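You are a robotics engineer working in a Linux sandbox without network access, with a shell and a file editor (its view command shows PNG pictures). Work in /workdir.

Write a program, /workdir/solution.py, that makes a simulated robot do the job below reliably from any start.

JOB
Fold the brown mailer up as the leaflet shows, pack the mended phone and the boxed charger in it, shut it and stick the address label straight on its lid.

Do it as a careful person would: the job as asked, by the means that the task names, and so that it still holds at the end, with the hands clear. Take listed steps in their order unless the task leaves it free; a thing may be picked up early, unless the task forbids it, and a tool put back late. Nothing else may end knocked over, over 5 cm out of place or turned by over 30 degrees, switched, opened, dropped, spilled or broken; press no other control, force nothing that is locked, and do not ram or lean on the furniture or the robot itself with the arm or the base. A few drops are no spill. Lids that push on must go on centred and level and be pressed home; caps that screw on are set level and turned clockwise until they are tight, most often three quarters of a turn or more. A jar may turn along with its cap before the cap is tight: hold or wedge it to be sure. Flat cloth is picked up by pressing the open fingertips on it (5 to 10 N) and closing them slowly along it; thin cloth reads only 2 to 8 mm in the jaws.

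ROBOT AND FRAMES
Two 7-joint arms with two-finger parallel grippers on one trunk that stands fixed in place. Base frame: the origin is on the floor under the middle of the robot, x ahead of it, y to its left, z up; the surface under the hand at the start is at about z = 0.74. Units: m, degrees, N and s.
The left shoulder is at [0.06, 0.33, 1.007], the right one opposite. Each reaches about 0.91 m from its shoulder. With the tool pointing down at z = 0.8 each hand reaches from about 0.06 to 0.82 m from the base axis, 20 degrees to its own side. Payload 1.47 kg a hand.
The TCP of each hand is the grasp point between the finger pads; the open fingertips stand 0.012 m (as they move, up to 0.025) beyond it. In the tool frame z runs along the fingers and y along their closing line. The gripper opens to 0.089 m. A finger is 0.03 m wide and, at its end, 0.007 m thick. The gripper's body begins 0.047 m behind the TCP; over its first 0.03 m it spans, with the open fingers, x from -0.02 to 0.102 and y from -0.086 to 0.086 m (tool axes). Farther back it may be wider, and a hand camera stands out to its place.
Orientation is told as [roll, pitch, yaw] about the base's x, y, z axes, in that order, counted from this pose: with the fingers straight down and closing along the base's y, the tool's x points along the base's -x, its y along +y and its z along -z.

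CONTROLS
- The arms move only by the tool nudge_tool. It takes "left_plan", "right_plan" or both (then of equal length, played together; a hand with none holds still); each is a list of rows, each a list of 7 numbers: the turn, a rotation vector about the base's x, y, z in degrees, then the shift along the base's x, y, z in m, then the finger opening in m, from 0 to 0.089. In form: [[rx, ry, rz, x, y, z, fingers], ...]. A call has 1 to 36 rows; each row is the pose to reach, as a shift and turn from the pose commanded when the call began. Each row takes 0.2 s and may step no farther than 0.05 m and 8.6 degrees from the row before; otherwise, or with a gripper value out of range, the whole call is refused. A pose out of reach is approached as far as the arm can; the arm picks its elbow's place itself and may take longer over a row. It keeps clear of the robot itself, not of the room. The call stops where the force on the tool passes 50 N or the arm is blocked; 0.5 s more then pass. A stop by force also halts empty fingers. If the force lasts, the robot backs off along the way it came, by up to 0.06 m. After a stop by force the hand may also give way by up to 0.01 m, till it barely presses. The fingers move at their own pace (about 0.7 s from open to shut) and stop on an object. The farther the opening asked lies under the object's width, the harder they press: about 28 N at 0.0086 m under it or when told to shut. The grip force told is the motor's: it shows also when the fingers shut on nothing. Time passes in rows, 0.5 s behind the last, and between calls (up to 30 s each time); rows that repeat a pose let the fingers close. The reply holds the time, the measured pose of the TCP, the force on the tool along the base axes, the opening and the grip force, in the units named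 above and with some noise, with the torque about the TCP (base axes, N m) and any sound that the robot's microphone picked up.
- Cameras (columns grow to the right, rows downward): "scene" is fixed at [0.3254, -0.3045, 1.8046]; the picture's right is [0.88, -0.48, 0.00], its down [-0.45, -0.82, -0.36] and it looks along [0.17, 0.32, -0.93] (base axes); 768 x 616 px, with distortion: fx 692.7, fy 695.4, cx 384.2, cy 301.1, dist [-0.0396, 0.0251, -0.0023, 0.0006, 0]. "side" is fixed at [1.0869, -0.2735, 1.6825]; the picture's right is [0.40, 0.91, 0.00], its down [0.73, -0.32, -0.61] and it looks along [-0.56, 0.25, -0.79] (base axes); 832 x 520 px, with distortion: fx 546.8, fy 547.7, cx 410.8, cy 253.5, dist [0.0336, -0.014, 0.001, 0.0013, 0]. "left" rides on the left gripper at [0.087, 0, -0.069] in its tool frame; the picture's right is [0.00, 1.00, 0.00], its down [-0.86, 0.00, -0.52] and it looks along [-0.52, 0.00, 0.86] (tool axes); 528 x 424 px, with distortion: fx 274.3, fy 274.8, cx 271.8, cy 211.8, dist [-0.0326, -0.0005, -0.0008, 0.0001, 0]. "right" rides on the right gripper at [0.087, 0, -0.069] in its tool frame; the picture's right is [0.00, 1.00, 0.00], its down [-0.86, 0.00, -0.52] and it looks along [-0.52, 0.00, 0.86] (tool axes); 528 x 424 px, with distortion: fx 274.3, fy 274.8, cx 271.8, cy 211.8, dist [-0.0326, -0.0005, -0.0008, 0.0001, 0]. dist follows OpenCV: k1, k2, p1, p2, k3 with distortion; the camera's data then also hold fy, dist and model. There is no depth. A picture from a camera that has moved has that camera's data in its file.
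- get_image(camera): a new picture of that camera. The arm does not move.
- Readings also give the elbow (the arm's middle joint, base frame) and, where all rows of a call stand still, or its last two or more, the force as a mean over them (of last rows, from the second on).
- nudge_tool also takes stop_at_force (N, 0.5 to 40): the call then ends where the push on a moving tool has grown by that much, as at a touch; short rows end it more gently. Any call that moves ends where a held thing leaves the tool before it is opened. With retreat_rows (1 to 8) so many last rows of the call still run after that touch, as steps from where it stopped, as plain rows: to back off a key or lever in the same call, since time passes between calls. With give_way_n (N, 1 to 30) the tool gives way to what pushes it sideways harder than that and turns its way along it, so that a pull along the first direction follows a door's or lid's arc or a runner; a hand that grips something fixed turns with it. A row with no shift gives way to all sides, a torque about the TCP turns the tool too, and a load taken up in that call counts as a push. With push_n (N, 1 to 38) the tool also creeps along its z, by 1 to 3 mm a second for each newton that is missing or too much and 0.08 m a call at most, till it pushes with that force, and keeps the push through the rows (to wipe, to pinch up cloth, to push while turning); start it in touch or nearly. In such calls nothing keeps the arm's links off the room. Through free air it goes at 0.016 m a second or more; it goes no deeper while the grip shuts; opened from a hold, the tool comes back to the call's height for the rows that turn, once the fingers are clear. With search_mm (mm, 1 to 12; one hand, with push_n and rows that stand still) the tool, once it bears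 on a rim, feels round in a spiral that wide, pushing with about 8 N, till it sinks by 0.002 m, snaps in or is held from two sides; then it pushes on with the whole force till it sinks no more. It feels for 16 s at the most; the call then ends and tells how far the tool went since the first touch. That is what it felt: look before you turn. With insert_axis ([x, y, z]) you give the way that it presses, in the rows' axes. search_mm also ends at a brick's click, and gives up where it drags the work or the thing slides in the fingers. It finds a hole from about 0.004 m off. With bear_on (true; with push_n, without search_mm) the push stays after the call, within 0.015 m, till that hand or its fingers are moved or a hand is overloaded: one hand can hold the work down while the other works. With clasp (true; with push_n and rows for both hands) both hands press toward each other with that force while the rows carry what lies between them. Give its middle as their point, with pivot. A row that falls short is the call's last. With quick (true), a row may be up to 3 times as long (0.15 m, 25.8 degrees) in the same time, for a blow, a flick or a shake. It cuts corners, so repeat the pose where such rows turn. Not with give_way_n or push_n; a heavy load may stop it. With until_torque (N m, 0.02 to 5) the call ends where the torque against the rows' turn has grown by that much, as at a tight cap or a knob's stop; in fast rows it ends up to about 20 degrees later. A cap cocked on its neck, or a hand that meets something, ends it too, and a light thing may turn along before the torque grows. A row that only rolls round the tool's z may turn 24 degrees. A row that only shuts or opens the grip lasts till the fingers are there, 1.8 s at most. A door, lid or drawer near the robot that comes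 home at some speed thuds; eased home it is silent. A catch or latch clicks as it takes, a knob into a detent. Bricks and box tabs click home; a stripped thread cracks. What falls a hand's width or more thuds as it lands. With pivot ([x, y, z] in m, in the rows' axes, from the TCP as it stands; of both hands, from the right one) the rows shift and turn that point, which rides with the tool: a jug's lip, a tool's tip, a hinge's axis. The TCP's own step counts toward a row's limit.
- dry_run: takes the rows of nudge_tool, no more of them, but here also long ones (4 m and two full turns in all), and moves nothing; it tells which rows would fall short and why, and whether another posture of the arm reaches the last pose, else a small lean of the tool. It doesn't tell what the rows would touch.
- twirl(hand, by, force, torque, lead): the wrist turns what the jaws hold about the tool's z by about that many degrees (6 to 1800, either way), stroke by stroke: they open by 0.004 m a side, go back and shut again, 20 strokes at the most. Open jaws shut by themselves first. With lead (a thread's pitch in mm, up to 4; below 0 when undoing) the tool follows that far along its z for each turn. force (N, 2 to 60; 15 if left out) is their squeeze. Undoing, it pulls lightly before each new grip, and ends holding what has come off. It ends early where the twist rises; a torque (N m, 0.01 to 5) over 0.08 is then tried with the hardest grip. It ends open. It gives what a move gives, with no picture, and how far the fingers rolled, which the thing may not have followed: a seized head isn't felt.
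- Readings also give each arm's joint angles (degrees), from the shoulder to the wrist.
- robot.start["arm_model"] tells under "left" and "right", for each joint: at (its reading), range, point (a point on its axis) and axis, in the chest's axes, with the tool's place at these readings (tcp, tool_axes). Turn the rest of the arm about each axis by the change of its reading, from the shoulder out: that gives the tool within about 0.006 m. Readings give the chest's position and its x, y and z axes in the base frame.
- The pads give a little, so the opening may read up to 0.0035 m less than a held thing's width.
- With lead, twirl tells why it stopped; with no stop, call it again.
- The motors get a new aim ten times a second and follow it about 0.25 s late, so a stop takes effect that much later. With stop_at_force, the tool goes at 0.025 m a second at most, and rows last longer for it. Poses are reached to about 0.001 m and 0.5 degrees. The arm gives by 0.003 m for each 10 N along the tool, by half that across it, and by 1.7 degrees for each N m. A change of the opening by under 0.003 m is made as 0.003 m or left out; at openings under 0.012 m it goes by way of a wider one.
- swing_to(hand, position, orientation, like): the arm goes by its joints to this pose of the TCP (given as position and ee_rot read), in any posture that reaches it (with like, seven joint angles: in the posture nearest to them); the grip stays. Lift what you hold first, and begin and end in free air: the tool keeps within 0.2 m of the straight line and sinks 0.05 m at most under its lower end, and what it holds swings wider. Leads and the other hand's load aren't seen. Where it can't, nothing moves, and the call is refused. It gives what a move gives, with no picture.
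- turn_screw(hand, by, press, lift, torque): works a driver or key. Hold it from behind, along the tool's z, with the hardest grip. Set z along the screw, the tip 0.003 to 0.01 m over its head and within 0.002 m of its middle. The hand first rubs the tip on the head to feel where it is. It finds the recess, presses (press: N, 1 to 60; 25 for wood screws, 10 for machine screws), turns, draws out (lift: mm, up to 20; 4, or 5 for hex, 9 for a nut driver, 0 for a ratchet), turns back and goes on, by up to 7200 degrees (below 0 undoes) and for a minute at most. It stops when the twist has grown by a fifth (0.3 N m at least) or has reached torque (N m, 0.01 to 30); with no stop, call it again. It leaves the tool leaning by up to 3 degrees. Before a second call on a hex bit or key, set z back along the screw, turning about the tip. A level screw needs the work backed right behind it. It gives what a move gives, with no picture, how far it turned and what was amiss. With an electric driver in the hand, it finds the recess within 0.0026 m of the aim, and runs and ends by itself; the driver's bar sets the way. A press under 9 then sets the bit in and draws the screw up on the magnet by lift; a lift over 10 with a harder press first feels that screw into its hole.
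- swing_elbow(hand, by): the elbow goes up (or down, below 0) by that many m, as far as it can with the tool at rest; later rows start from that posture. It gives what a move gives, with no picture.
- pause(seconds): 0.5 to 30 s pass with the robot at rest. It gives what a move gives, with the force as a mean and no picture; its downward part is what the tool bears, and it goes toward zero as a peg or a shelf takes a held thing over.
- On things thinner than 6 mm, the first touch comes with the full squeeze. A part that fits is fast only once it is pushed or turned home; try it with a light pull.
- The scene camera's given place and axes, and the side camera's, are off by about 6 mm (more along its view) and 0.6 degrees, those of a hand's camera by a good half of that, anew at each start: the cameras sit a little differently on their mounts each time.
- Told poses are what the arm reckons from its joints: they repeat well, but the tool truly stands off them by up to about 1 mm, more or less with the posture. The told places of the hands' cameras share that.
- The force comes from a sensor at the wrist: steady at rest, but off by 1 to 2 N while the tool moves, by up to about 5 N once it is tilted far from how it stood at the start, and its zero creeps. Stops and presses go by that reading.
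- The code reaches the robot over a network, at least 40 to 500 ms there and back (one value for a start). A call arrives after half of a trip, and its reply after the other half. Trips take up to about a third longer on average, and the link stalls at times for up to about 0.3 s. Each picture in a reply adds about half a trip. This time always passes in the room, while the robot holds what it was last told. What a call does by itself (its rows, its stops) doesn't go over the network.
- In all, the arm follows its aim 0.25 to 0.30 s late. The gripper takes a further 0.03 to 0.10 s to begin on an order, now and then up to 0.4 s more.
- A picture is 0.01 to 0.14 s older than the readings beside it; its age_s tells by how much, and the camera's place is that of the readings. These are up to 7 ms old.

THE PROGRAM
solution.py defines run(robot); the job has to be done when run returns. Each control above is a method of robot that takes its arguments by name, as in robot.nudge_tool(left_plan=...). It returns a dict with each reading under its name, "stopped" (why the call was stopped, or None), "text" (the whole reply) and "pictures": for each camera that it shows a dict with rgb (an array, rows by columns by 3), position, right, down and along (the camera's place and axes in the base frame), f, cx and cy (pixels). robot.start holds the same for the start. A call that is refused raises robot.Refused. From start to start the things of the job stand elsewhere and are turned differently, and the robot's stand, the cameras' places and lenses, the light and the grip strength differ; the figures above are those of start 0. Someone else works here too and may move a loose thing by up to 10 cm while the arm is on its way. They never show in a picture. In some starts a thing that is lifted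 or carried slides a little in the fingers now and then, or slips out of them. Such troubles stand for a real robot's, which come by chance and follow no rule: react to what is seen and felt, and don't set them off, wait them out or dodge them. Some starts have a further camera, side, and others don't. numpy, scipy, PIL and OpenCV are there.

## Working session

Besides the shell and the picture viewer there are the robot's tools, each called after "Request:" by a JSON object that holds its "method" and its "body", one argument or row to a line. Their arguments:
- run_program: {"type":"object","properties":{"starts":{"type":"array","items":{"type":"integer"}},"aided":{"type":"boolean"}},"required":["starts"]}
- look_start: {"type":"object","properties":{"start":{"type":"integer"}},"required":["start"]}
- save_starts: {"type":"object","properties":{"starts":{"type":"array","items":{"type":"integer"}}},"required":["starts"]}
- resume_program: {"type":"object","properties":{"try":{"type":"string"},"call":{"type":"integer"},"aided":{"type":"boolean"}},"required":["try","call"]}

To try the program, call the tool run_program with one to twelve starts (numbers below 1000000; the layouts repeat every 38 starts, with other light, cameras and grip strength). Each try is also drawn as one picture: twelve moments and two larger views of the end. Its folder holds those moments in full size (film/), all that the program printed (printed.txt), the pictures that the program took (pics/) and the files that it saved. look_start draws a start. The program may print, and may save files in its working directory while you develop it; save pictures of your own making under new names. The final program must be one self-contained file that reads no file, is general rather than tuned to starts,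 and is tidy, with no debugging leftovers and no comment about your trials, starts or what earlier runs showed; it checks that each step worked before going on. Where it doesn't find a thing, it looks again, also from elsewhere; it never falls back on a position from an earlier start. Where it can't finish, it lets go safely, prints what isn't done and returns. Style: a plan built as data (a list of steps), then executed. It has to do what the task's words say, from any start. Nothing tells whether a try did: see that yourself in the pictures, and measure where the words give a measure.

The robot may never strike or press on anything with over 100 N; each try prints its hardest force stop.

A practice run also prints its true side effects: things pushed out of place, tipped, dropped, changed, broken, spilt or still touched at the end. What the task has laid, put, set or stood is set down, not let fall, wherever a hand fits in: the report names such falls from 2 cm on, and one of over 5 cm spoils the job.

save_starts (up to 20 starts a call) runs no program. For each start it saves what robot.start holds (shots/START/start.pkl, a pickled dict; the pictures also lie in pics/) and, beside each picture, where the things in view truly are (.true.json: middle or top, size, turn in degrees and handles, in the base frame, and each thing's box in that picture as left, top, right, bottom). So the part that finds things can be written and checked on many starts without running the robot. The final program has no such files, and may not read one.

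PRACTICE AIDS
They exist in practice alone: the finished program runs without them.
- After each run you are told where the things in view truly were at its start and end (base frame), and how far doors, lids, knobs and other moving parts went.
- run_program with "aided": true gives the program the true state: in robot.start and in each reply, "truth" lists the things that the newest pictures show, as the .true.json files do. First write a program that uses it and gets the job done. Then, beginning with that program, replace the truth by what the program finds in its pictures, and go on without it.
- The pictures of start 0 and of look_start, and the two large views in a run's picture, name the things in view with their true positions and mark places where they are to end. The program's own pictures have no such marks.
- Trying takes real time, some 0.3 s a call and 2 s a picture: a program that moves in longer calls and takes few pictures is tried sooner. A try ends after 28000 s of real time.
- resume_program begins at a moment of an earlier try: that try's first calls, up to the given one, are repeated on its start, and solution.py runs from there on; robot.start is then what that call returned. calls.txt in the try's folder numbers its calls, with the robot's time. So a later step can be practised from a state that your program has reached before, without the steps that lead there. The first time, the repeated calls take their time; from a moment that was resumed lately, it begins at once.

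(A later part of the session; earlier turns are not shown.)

```bash
cd /workdir; cat dev/mk; cat dev/mo.py; cat dev/am.py
```

```text
#!/bin/sh
cd /workdir; cat dev/mo.py dev/s1.py dev/s2.py dev/am.py dev/x.py > solution.py; python3 -c "compile(open('solution.py').read(),'s','exec')"; date
import numpy as np, cv2, time, re
from collections import namedtuple
from scipy.spatial.transform import Rotation as Rot
TABLE=740.0
X,Y,Z=np.eye(3)
DOWN=np.diag([-1.,1.,-1.])
HAND={1:'left',-1:'right'}
def rot(axis,deg): return Rot.from_rotvec(np.asarray(axis,float)*np.radians(deg)).as_matrix()
def cosd(a): return np.cos(np.radians(a))
def sind(a): return np.sin(np.radians(a))
def tip_reach(g): return np.interp(g,[0,4,15,30,50,70,89],[24.1,24.5,25.2,24.8,22.9,18.7,12.3])
# pose vector: tip x,y,z (mm), yaw, lean toward x, lean toward y (deg), opening (mm)
def attitude(q): return rot([-q[5],q[4],0],1)@rot(Z,q[3])@DOWN
def tcp(q):
    R=attitude(q); return q[:3]-R[:,2]*tip_reach(q[6]),R
def angle(A,B): return np.degrees(Rot.from_matrix(A@B.T).magnitude())
def pose_like(q,tip,R):
    q=q.copy(); q[:3]=tip; u=-R[:,2]
    q[4:6]=u[:2]/max(np.hypot(*u[:2]),1e-9)*np.degrees(np.arccos(np.clip(u[2],-1,1)))
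    M=rot([-q[5],q[4],0],-1)@R@DOWN; q[3]+=(np.degrees(np.arctan2(M[1,0],M[0,0]))-q[3]+180)%360-180
    return q
def turned(q,about,axis,deg):
    M=rot(axis,deg); return pose_like(q,about+M@(q[:3]-about),M@attitude(q))
class Frame:
    def __init__(s,x,y,yaw): s.o=np.array([x,y,TABLE]); s.yaw=yaw; s.R=rot(Z,yaw)
    def p(s,u): return s.o+np.asarray(u,float)@s.R.T
    def inv(s,p): return (np.asarray(p)-s.o)@s.R
    def pose(s,side,at,yaw=0,lean=(0,0),grip=0,off=(0,0,0)):
        """given for the left hand; mirrored for side -1.  off: tool point that is put at 'at'"""
        l=s.R[:2,:2]@[lean[0],side*lean[1]]
        q=np.array([0,0,0,180+side*(yaw-180)+s.yaw,*l,grip],float)
        q[:3]=s.p([at[0],side*at[1],at[2]])-attitude(q)@[off[0],side*off[1],off[2]]
        return q
HULL=np.array([(0,0,24),(0,60,-38),(0,-60,-38),(110,0,-70),(110,0,-104),(-62,0,-84),(38,52,-51),(-38,52,-51),(38,-52,-51),(-38,-52,-51)],float)
class Arms:
    def __init__(s,robot):
        s.r=robot; s.now=robot.start; s.q={}; s.aim={}; s.F=Frame(0,0,0)
        for h in HAND:
            s.q[h]=np.zeros(7)
            s.q[h][6]=min(89,1000*s.now[HAND[h]+'_opening'])
            s.q[h][6]*=s.q[h][6]>4; s.q[h][3]=180; s.sync(h)
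    def measured(s,h): return 1000*np.array(s.now[HAND[h]+'_position']),Rot.from_euler('xyz',s.now[HAND[h]+'_ee_rot'],degrees=True).as_matrix()@DOWN
    def opening(s,h): return 1000*s.now[HAND[h]+'_opening']
    def force(s,h): return np.array(s.now[HAND[h]+'_ft_force'])
    def tip(s,h):
        p,R=s.measured(h); return p+R[:,2]*tip_reach(s.opening(h))
    def sync(s,h):
        p,R=s.aim[h]=s.measured(h); s.q[h]=pose_like(s.q[h],p+R[:,2]*tip_reach(s.q[h][6]),R)
    def move(s,ways,step=40,turn=7.5,hold=0,carry=False,**kw):
        n=max(map(len,ways.values())); cur={h:s.q[h] for h in ways}; rows=[]
        for i in range(n):
            to={h:np.array(w[min(i,len(w)-1)],float) for h,w in ways.items()}
            need=max(max(np.linalg.norm(tcp(to[h])[0]-tcp(cur[h])[0])/step,np.linalg.norm(to[h][3:6]-cur[h][3:6])/turn) for h in ways)
            k=max(1,int(np.ceil(need-1e-6)))
            rows+=[{h:cur[h]+(to[h]-cur[h])*j/k for h in ways} for j in range(1,k+1)]; cur=to
        rows+=[rows[-1]]*hold
        while rows:
            n=next((i for i,r in enumerate(rows[:36]) if any(angle(attitude(r[h]),s.aim[h][1])>170 for h in ways)),36)
            part,rows=rows[:n],rows[n:]; plans={}
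            for h in ways:
                p0,R0=s.aim[h]
                plans[HAND[h]+'_plan']=[[*np.degrees(Rot.from_matrix(tcp(r[h])[1]@R0.T).as_rotvec()).tolist(),*((tcp(r[h])[0]-p0)/1000).tolist(),float(np.clip(r[h][6],0,89))/1000] for r in part]
            s.now=s.r.nudge_tool(**plans,**kw); why=s.now['stopped'] or ''
            for h in ways: s.q[h]=part[-1][h]; s.aim[h]=tcp(s.q[h])
            notes=[l for l in s.now['text'].split('\n') if not l.startswith(('clock','left_','right_','chest','left joints','right joints','stopped in row','stops so far','hardest'))]
            if notes: print('  note:',str(notes)[:300])
            if s.now['left_elbow'][1]>.42: print('  ELBOW',s.now['left_elbow'])
            short=any('short' in l for l in notes)
            if why or short or 'push_n' in kw:
                for h in ways: s.sync(h)
            if 'left the tool' in why and not carry:
                rest=part[int(re.search(r'row (\d+)',why).group(1))-1:]+rows
                return s.move({h:[r[h] for r in rest] for h in ways},step,turn,**kw)
            if why or short:
                if why and 'as was asked' not in why: print('  stopped:',why[:200])
                if 'blocked' in why or 'limit' in why: raise RuntimeError(why)
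                return False
        return True
    def chain(s,h,joints):
        m=s.r.start['arm_model'][HAND[h]]; R=np.eye(3); t=np.array(s.r.start['chest position'],float); axes=[]; points=[]
        for axis,point,at,j in zip(np.array(m['axis']),np.array(m['point']),m['at'],joints):
            axes.append(R@axis); points.append(R@point+t)
            M=rot(axis/np.linalg.norm(axis),j-at); t=t+R@(point-M@point); R=R@M
        return R@m['tcp']+t,R@np.array(m['tool_axes']).T,np.array(axes),np.array(points)
    def posture(s,h,q):
        p,R=tcp(q); free=[0,1,3,4,5,6]; found=[]
        for j5 in (0,90,-90):
            j=np.array([20,10,0,130,j5,50,0.])
            for _ in range(60):
                at,M,axes,points=s.chain(h,j); e=np.r_[p/1000-at,.2*Rot.from_matrix(R@M.T).as_rotvec()]
                if np.abs(e).max()<1e-3: break
                J=np.vstack([np.cross(axes,at-points).T,.2*axes.T])[:,free]
                d=J.T@np.linalg.solve(J@J.T+1e-4*np.eye(6),e)
                j[free]+=np.degrees(d)*min(1,.4/np.abs(d).max())
                j[[4,6]]=(j[[4,6]]+180)%360-180; j[[3,5]]=np.clip(j[[3,5]],(20,2),178)
            found.append((round(np.abs(e).max(),2),abs(j[4]),j.tolist()))
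        return min(found)[2]
    def swing(s,h,q,detour=True):
        q=np.append(q[:6],s.q[h][6]); p,R=tcp(q); j0=np.array(s.now[HAND[h]+'_joint angles']); t0=s.now['clock']
        like=s.posture(h,q)
        try: s.now=s.r.swing_to(hand=HAND[h],position=(p/1000).tolist(),orientation=Rot.from_matrix(R@DOWN).as_euler('xyz',degrees=True).tolist(),like=like)
        except s.r.Refused:
            if not detour: raise
            print('  detour'); s.swing(h,W.pose(h,(430,230,200),180),False); return s.swing(h,q,False)
        s.q[h]=q; s.aim[h]=p,R
        j1=np.array(s.now[HAND[h]+'_joint angles']); P=[];E=[]
        for t in np.linspace(0,1,12):
            at,M,_,pt=s.chain(h,j0+(j1-j0)*t); P.append(s.F.inv(1000*at+HULL@M.T)); E.append(pt[3,1]*h)
        P=np.concatenate(P); low=P[P[:,2]<225]
        print('  swing',HAND[h][0],'%.1fs'%(s.now['clock']-t0),np.round(j1).astype(int),'off%.0f'%np.abs(j1-like).max(),'err%.1f'%np.linalg.norm(s.measured(h)[0]-p),'zmin%.0f'%P[:,2].min(),'lidzone',int(((low[:,0]>40)&(np.abs(low[:,1])<140)).sum()),'elb%.2f'%max(E),s.now['stopped'] or '')
    def shifted(s,h,d=(0,0,0),grip=None):
        q=s.q[h].copy(); q[:3]+=d
        if grip is not None: q[6]=grip
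        return q
    def reach(s,h,way,**kw):
        s.move({h:way},hold=1,**kw); s.sync(h)
    def press(s,h,q,force=20):
        hover=q.copy(); hover[2]+=4
        s.reach(h,[hover]); s.move({h:[s.shifted(h)]},hold=6,push_n=force,bear_on=True,insert_axis=[0,0,-1])
    def lift(s,h,by=30):
        s.move({h:[s.shifted(h,(0,0,by))]},step=15,hold=1); s.sync(h)
    def look(s,cam):
        s.img=s.r.get_image(camera=cam); return s.img['pictures'][cam]
    def adopt(s,h,yaw):
        s.q[h][3]=180+h*(yaw-180); s.sync(h)
    def rep(s,tag=''):
        print(tag,*['| %s %.0f %.0f %.0f F%.1f %.1f %.1f o%.1f'%(HAND[h][0],*s.F.inv(s.tip(h)),*s.force(h),s.opening(h)) for h in HAND])
    def joints(s): print('   J',*[np.round(s.now[HAND[h]+'_joint angles']).astype(int) for h in HAND])
def lowest(q):
    c=np.array([[x,sy*(q[6]/2+y),0] for x in(-15,15) for sy in(-1,1) for y in(0,6.5)])
    return (c@attitude(q).T)[:,2].min()
def on(q,z):
    q=q.copy(); q[2]=TABLE+z-lowest(q); return q
def up(q,d):
    q=q.copy(); q[2]+=d; return q
def at_z(q,z):
    q=q.copy(); q[2]=TABLE+z; return q
def things(r): return {t['name']:t for t in r.get('truth',[])}
SH={'front wall':'F','back wall':'B','lid':'lid','tuck flap':'tuck','left front ear':'lfe','right front ear':'rfe','left back ear':'lbe','right back ear':'rbe','left outer wall':'lo','left wall top':'lt','left inner wall':'li','right outer wall':'ro','right wall top':'rt','right inner wall':'ri','left lid wing':'lw','right lid wing':'rw'}
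def true_frame(T):
    m=T['brown mailer']; yaw=m['yaw']+90
    pts=[(T['brown mailer '+k]['pivot'][:2],v) for k,v in (('left outer wall',(0,.0933)),('right outer wall',(0,-.0933)),('front wall',(-.0515,0)),('back wall',(.0515,0))) if 'brown mailer '+k in T]+[(m['centre'][:2],(0,0))]
    A=np.array([p for p,_ in pts]); B=np.array([v for _,v in pts])
    if np.ptp(B,axis=0).max()>0.15:
        a=A-A.mean(0); c=B-B.mean(0); yaw=np.degrees(np.arctan2((c[:,0]*a[:,1]-c[:,1]*a[:,0]).sum(),(a*c).sum()))
    o=1000*(A.mean(0)-rot(Z,yaw)[:2,:2]@B.mean(0))
    return Frame(o[0],o[1],yaw)
def state(a,tag='',cams=('side',),frame=True):
    T={}
    for c in cams:
        a.look(c); T.update(things(a.img))
    m=T.get('brown mailer',{})
    if frame and m: a.F=true_frame(T)
    a.A={v:T['brown mailer '+k]['now'] for k,v in SH.items() if 'brown mailer '+k in T}; a.T=T
    if tag: print('##',tag,m.get('centre'),m.get('yaw'),m.get('tilt'),' '.join('%s=%.0f'%kv for kv in a.A.items() if abs(kv[1])>1.5))
    return a.F
W=Frame(0,0,0)
AM={'left': {'at': [40.02, -13.32, -13.68, 117.51, -3.23, 75.45, -152.52], 'point': [[0.06, 0.33, 0.0], [0.06, 0.33, 0.0], [0.0083, 0.3734, 0.2851], [0.0543, 0.351, 0.2969], [0.3676, 0.1928, 0.2858], [0.3676, 0.1928, 0.2858], [0.435, 0.1577, 0.1888]], 'axis': [[0.0, 0.0, -1.0], [0.6431, 0.7658, 0.0], [0.1764, -0.1481, -0.9731], [0.4486, 0.8921, -0.0545], [-0.8586, 0.447, 0.251], [0.4618, 0.887, 0.0], [-0.0001, 0.0001, 1.0]], 'tcp': [0.4351, 0.1577, 0.039], 'tool_axes': [[-1.0, 0.0004, -0.0001], [0.0004, 1.0, -0.0001], [0.0001, -0.0001, -1.0]]}, 'right': {'at': [-13.29, 8.3, -30.28, 95.51, 4.27, 77.35, 135.74], 'point': [[0.06, -0.33, 0.0], [0.06, -0.33, 0.0], [0.1012, -0.3397, 0.2899], [0.1387, -0.3758, 0.2834], [0.3943, -0.6166, 0.2838], [0.3943, -0.6166, 0.2838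], [0.4487, -0.6697, 0.1868]], 'axis': [[0.0, 0.0, 1.0], [0.2299, 0.9732, 0.0], [0.1405, -0.0332, 0.9895], [0.6841, 0.7258, -0.0728], [0.699, -0.6808, -0.2191], [0.6977, 0.7164, -0.0001], [-0.0001, -0.0001, -1.0]], 'tcp': [0.4487, -0.6697, 0.037], 'tool_axes': [[-1.0, -0.0002, 0.0001], [-0.0002, 1.0, -0.0001], [-0.0001, -0.0001, -1.0]]}}
def resume(robot,l,r):
    if "arm_model" not in robot.start: print("no model"); robot.start["arm_model"]=AM
    robot.start.setdefault("chest position",[0,0,1.007])
    a=Arms(robot); a.adopt(1,l); a.adopt(-1,r); state(a,"resumed"); return a
```

```bash
cd /workdir; cat dev/s1.py; cat dev/s2.py; cat dev/x.py; nproc; free -g
```

```text
SV=42
def home(a,h): a.swing(h,W.pose(h,(430,230,230),180))
def park(a):
    for h in HAND: home(a,h)
def drag(a,goal,v=125):
    for i in range(4):
        F=state(a,'drag')
        if abs(F.o[0]-goal.o[0])<3 and abs(F.yaw-goal.yaw)<1: break
        P=lambda F,h:F.pose(h,(20,v,3),180,grip=0)
        a.move({h:[up(P(F,h),100*(i==0)+20),up(P(F,h),4)] for h in HAND},hold=1)
        a.move({h:[a.shifted(h)] for h in HAND},hold=4,push_n=6)
        n=int(max(np.hypot(*(F.o-goal.o)[:2]),abs(F.yaw-goal.yaw)*2.2)/6)+1
        def Q(t,h):
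            q=P(Frame(*(F.o+(goal.o-F.o)*t)[:2],F.yaw+(goal.yaw-F.yaw)*t),h); q[2]=a.q[h][2]; return q
        a.move({h:[Q(t,h) for t in np.linspace(0,1.1,n+1)[1:]] for h in HAND},hold=1,push_n=6)
        a.move({h:[a.shifted(h,(0,0,25))] for h in HAND},hold=1)
        for h in HAND: a.sync(h)
def arc(c,r,angles,sign=1,n=0):
    """points at r from the crease c=(u,z); angle 0 along sign*u; n outward of the panel"""
    return [(c[0]+sign*(r*cosd(t)+n*sind(t)),c[1]+r*sind(t)-n*cosd(t)) for t in angles]
def scoop(F,h,u,v,z,yaw=175,side=0): return F.pose(h,(u,v,z),yaw,(-45,side),off=(15,0,0))
def raise_base(a):
    F=a.F
    hold=on(F.pose(-1,(92,50,3),180,(10,0),50),3)
    S=lambda u,z:scoop(a.F,1,u,SV,z)
    a.move({h:[at_z(a.q[h],110)] for h in HAND}); a.swing(1,S(-70,110))
    a.move({-1:[up(hold,100),up(hold,20)],1:[S(-110,60),S(-125,30)]})
    a.press(-1,hold,20); a.rep('hold'); state(a,'held')
    a.reach(1,[S(-125,-17)]); a.move({1:[S(-99,-17)]},hold=1)
    a.move({1:[S(*p) for p in arc((51.5,1.5),148,np.arange(0,96,5),-1,1.5)]},step=15,hold=1); a.rep('raised'); a.joints()
    a.move({1:[S(*p) for p in arc((51.5,1.5),148,np.arange(90,29,-6),-1,1.5)]+[S(-125,70)]},step=20); state(a,'up',frame=False)
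def lay_base(a):
    a.lift(-1,30)
    P=lambda u,z:a.F.pose(-1,(u,50,z),180)
    a.move({-1:[P(92,150)]+[P(*p) for p in arc((51.5,1.5),85,np.arange(60,4,-5),-1,-8)],1:[a.q[1],scoop(a.F,1,-125,SV,30)]},step=20,hold=1); a.lift(-1,40); state(a,'laid')
def bend_back(a):
    F=a.F
    hold=on(F.pose(1,(-30,-20,3),-85,(-55,0)),3)
    a.move({-1:[at_z(a.q[-1],150),F.pose(-1,(40,170,190),180)],1:[at_z(a.q[1],110),scoop(F,1,-70,SV,115)]})
    a.swing(-1,F.pose(-1,(150,104,200),270)); a.swing(1,F.pose(1,(-50,20,130),-85,(-55,0)))
    a.move({1:[up(hold,40)]}); a.press(1,hold,22); a.rep('hold'); F=state(a,'held'); a.joints()
    def P(b,r=134,v=104): return F.pose(-1,(65.5+151*cosd(b),104,151*sind(b)-np.interp(b,(50,90),(32,17))) if b<90 else (59.5+r*cosd(b),v,r*sind(b)+2),270)
    a.reach(-1,[F.pose(-1,(200,104,150),270),F.pose(-1,(200,104,55),270)])
    a.move({-1:[P(b) for b in np.arange(37,130,4)]+[P(128,100,60),P(130,54,25)]},step=15,hold=1)
    B=lambda u,z:F.pose(-1,(u,25,z),270)
    a.move({-1:[B(25,43),B(15,30)]},step=12,hold=1)
    a.move({-1:[B(10,30)]},step=1,hold=6,push_n=28); a.rep('pressed'); state(a,'bent',frame=False); a.lid_up=1
    a.move({-1:[B(18,38),B(35,50),B(70,55),B(150,55),F.pose(-1,(150,104,130),270),F.pose(-1,(140,200,200),270),F.pose(-1,(0,210,200),270)]},step=20,hold=1); state(a,'free',frame=False)
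def base_hold(a,h,u=16,v=50):
    F=a.F
    a.swing(h,F.pose(h,(-10,200,200),5)); F=state(a,'hold?')
    hold=on(F.pose(h,(u,v,3),5,(0,0),44),3)
    a.move({h:[F.pose(h,(-12,v,120),5,grip=44),F.pose(h,(-8,v,75),5,grip=44),up(hold,20)]}); a.press(h,hold,20); a.rep('hold'); state(a,'held')
def base_free(a,h):
    F=a.F; a.lift(h,25); a.move({h:[F.pose(h,(-10,40,75),5,grip=44),F.pose(h,(-15,50,120),5,grip=44),F.pose(h,(-15,200,180),5)]})
def fold_front(a):
    F=a.F
    S=lambda u,z:scoop(a.F,1,u,SV,z)
    a.lift(1,25); a.move({1:[F.pose(1,(-70,20,130),-85,(-55,0))]}); a.swing(1,S(-75,115)); a.move({1:[S(-125,40)]})
    base_hold(a,-1)
    a.reach(1,[S(-125,-17)]); a.move({1:[S(-97,-17),S(-97,10)]},step=12)
    A=lambda angles:[S(*p) for p in arc((-51.5,1.5),50,angles,-1,2)]
    a.move({1:A(np.arange(25,134,6))},step=12,hold=1); a.rep('130')
    a.move({1:[a.shifted(1,(6,0,-5))]},step=1,hold=4,push_n=24,insert_axis=[0,0,-1]); a.rep('pressed'); state(a,'bent',frame=False)
    a.move({1:A([125,110,95,80,65])+[S(-110,70),S(-95,95),F.pose(1,(-70,110,130),175,(-20,0)),F.pose(1,(-20,200,180),180)]}); state(a,'free')
def slide(a,h,goal):
    for i in range(4):
        F=a.F; d=goal.o-F.o
        if abs(d[0])<2.5 and abs(d[1])<15 and abs(F.yaw-goal.yaw)<1: break
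        if i==0: a.sync(h); a.move({h:[a.shifted(h)]},hold=5,push_n=9); F=state(a,'eased'); d=goal.o-F.o
        q=turned(a.q[h],F.o,Z,1.2*(goal.yaw-F.yaw)); q[:2]+=1.1*d[:2]
        a.move({h:[q]},step=4,turn=1,hold=2,push_n=9); state(a,'slid')
    a.move({h:[a.shifted(h)]},hold=6,push_n=14,bear_on=True,insert_axis=[0,0,-1]); state(a,'held')
def ears(a,h):
    F=a.F
    def E(k,x,v,z=31,back=0): return F.pose(h,(k*(51.5-x),v,z),100+back,(-back,55-back/6),off=(15,0,0))
    a.swing(h,E(-1,40,190,160))
    for k,back in ((-1,0),(1,20)):
        way=[(-8,127),(10,124),(24,110,34),(34,91,38,back/4),(35,73,37,back*.6),(27,62,34,back),(15,56,31,back)]
        a.move({h:[E(k,-30,150,70 if k<0 else 35),E(k,-32,127)]},hold=1)
        a.move({h:[E(k,*p) for p in way]},step=10,hold=2); a.rep('ear'); state(a,'ear',frame=False)
        a.move({h:[E(k,*way[5]),E(k,35,74,35,back*.6),E(k,38,84,80,back*.6),E(k,38,150,80)]},step=20); state(a,'free',frame=False)
    a.move({h:[E(-1,40,190,160)]})
def square(a,h,swing=True):
    F=a.F
    P=lambda z,g,v=96,u=0:F.pose(h,(u,v,z),270,grip=g)
    if swing: a.swing(h,F.pose(h,(-10,200,200),270)); F=state(a,'over')
    a.reach(h,[F.pose(h,(-25,100,150),270,grip=58),F.pose(h,(-10,97,85),270,grip=58),P(70,58)])
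    a.move({h:[P(52,58,97,-3)]},step=5,hold=1); a.rep('touch'); state(a,'touch',frame=False)
    a.move({h:[P(46,46,97,-3),P(41,34,96,-4)]},step=2,hold=2); a.rep('closed'); state(a,'closed',frame=False)
    a.move({h:[P(36,22,95,-4),P(33,16,92,-5)]},step=2,hold=2); a.rep('closed'); state(a,'closed',frame=False)
    a.move({h:[P(30,16,82,-5)]},step=2,hold=2); a.rep('in'); state(a,'in',frame=False)
    a.sync(h); a.move({h:[a.shifted(h)]},hold=6,push_n=26,bear_on=True,insert_axis=[0,0,-1]); a.rep('bear'); state(a,'square')
def raise_flap(a,h):
    F=a.F
    S=lambda u,v,z:scoop(F,h,u,v,z,170,-14)
    a.swing(h,S(-30,150,135))
    a.reach(h,[S(-60,146,80),S(-66,146,30),S(-66,146,-17)])
    A=lambda angles:[S(-36,v,z-14) for v,z in arc((93.3,1.5),53,angles,1,6)]
    a.move({h:[S(-38,146,-17)]+A(np.arange(5,81,5))},step=10,hold=1); a.rep('flap'); state(a,'flap',frame=False); a.joints()
    a.move({h:A([70,55,40,25])+[S(-75,146,20),S(-75,140,80),S(-60,140,150)]},step=25); state(a,'free',frame=False)
def unsquare(a,h):
    F=a.F; a.sync(h)
    a.move({h:[a.shifted(h,(0,0,30)),F.pose(h,(-10,90,100),270,grip=16),F.pose(h,(-25,110,160),270),F.pose(h,(-20,200,200),270)]},step=25)
def roll(a,h):
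    F=a.F; U=6
    def R(P,O):
        P,O=np.array(P,float),np.array(O,float); d=P-O
        return F.pose(h,(U,*(P+O)/2),180,(0,np.degrees(np.arctan2(d[1],-d[0]))),np.hypot(*d))
    top=lambda f,r=30:(93.3-r*sind(f),62.5+r*cosd(f))
    L=lambda v,z,lean,g:F.pose(h,(U,v+g/2*cosd(lean),z-g/2*sind(lean)),180,(0,lean),g)
    a.swing(h,L(215,150,40,0)); state(a,'entry',frame=False)
    a.move({h:[L(235,100,40,0),L(228,32,40,0)]})
    a.move({h:[L(*p) for p in ((208,35,40,0),(196,56,42,0),(174,82,48,10),(152,99,54,25),(128,106,60,45),(104,96,60,45),(78,86,60,45))]},step=12,hold=1); a.rep('in'); state(a,'in',frame=False)
    a.move({h:[R(top(60),(95,45)),R(top(90),(95,45)),R(top(105),(95,41)),R(top(120),(95,39)),R(top(135,31),(95,38)),R(top(146,30),(95,38))]},step=6,turn=6,hold=1); a.rep('roll'); state(a,'roll',frame=False)
def lock(a,h):
    F=a.F
    C=lambda z,v,l=0,g=89,yaw=200,u=12:F.pose(h,(u,v,z),yaw,(0,l),g,off=(15,g/2,0))
    a.move({h:[C(37,77,0,30,180,22),C(37,77,0,55,185,20),C(34,77),C(22,78,-3),C(18,87,-7),C(15,94,-8)]},step=7,turn=4,hold=2); a.rep('lead'); state(a,'lead',frame=False)
    a.move({h:[C(-16,95,-8)]},step=3,hold=2); a.rep('locked'); state(a,'locked',frame=False)
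    a.move({h:[C(-4,88,-4)]},step=4,hold=1); a.rep('hold')
def run(robot):
    a=Arms(robot); edge=EDGE
    park(a); drag(a,Frame(edge+80,0,0))
    raise_base(a); lay_base(a); bend_back(a); fold_front(a); slide(a,-1,Frame(edge+28,-20,0))
    ears(a,1); raise_flap(a,1); base_free(a,-1); base_hold(a,1,0,36); slide(a,1,Frame(edge+28,0,0))
    ears(a,-1); raise_flap(a,-1); base_free(a,1)
    square(a,1); roll(a,-1)
def run(robot):
    a=resume(robot,180,200); h=1; F=a.F; U=12
    a.q[1][6]=a.opening(1); a.q[-1][6]=89
    def st(tag):
        a.rep(tag); state(a,'',('side',),frame=False); print('    ',{k:round(v,1) for k,v in a.A.items() if k in('lt','li','lo')})
    C=lambda z,v,l=0,g=89,yaw=200,u=U:F.pose(h,(u,v,z),yaw,(0,l),g,off=(15,g/2,0))
    a.move({h:[C(38,75,0,40,185,20),C(34,72,0,89),C(29,70,0)]},step=6,turn=4,hold=2); st('low')
    for z,v,l in ((30,75,0),(33,80,0),(36,85,0),(38,90,0),(39,95,0),(39,100,0),(36,104,0)):
        a.move({h:[C(z,v,l)]},step=2,hold=2); st('z%d v%d'%(z,v))
        if abs(a.force(h)[1])>25: break
    a.move({h:[C(32,80),C(32,74)]},step=5,hold=3); st('back')
2
               total        used        free      shared  buff/cache   available
Mem:               3           0           3           0           0           3
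Swap:              0           0           0
```

View /workdir/dev/leaf.png

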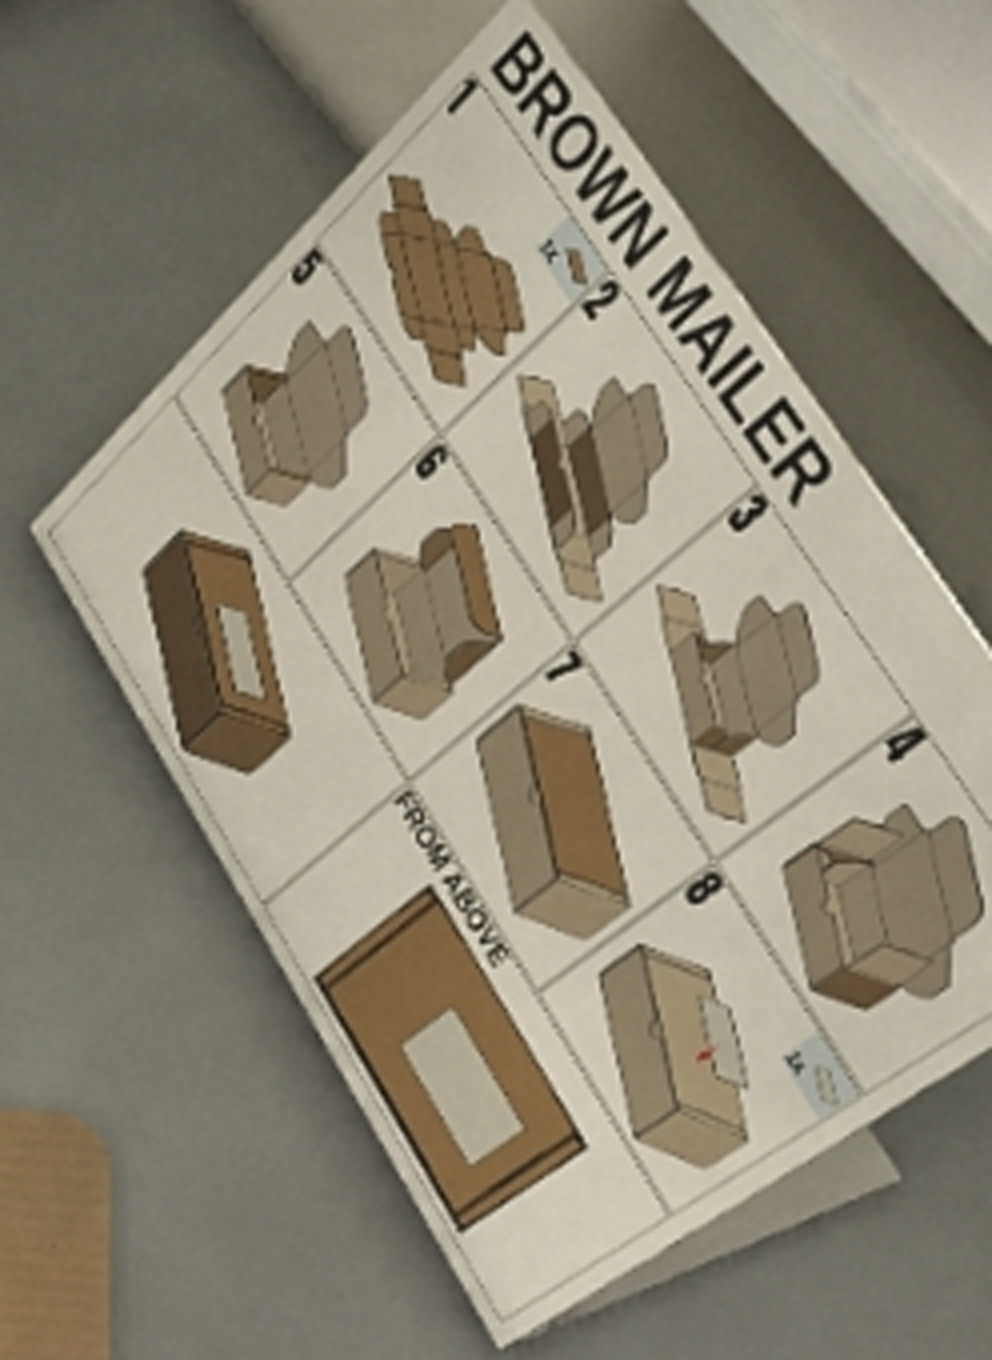

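```bash
cd /workdir; sed -n 118,135p runs/046_start5/calls.txt | cut -c1-200; ls runs/046_start5 runs/046_start5/film; cat dev/mont.py
```

```text
118 215.8 s get_image
119 218.4 s nudge_tool
120 218.5 s get_image
121 220.4 s nudge_tool
122 225.6 s swing_to
123 228.3 s nudge_tool
124 233.3 s nudge_tool
125 233.4 s get_image
126 236.4 s nudge_tool
127 236.4 s get_image
128 237.4 s nudge_tool
129 238.2 s nudge_tool
130 240.7 s nudge_tool
131 246.7 s swing_to
132 246.7 s get_image
133 248.7 s nudge_tool
134 250.3 s nudge_tool
135 250.3 s get_image
runs/046_start5:
calls.txt
film
film.png
pics
printed.txt
solution.py

runs/046_start5/film:
00_135s.png
01_145s.png
02_154s.png
03_165s.png
04_175s.png
05_184s.png
06_207s.png
07_218s.png
08_233s.png
09_247s.png
10_261s.png
11_274s.png
import sys,cv2,glob,numpy as np
sys.path.insert(0,'/workdir/dev')
from lib import *
# usage: mont.py run idx... ; crops around the box
run=glob.glob('/workdir/runs/%s_*'%sys.argv[1])[0]; fs=sorted(glob.glob(run+'/pics/*.png')); ims=[]
for i in sys.argv[2:]:
    f=fs[int(i)]; p=loadpic(f); im=p['rgb'][:,:,::-1]
    if 'side' in f or 'scene' in f:
        c=project(p,[0.5,0,0.8]).astype(int); x,y=max(0,c[0]-150),max(0,c[1]-120); im=im[y:y+240,x:x+300]
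    im=cv2.resize(im,(600,480),interpolation=cv2.INTER_CUBIC); cv2.putText(im,f.split('/')[-1],(5,20),0,0.6,(0,255,255),2); ims.append(im)
n=3 if len(ims)>4 or len(ims)==3 else 2
ims+=[ims[0]*0]*(-len(ims)%n)
cv2.imwrite('/workdir/dev/m.png',np.vstack([np.hstack(ims[i:i+n]) for i in range(0,len(ims),n)]))
```

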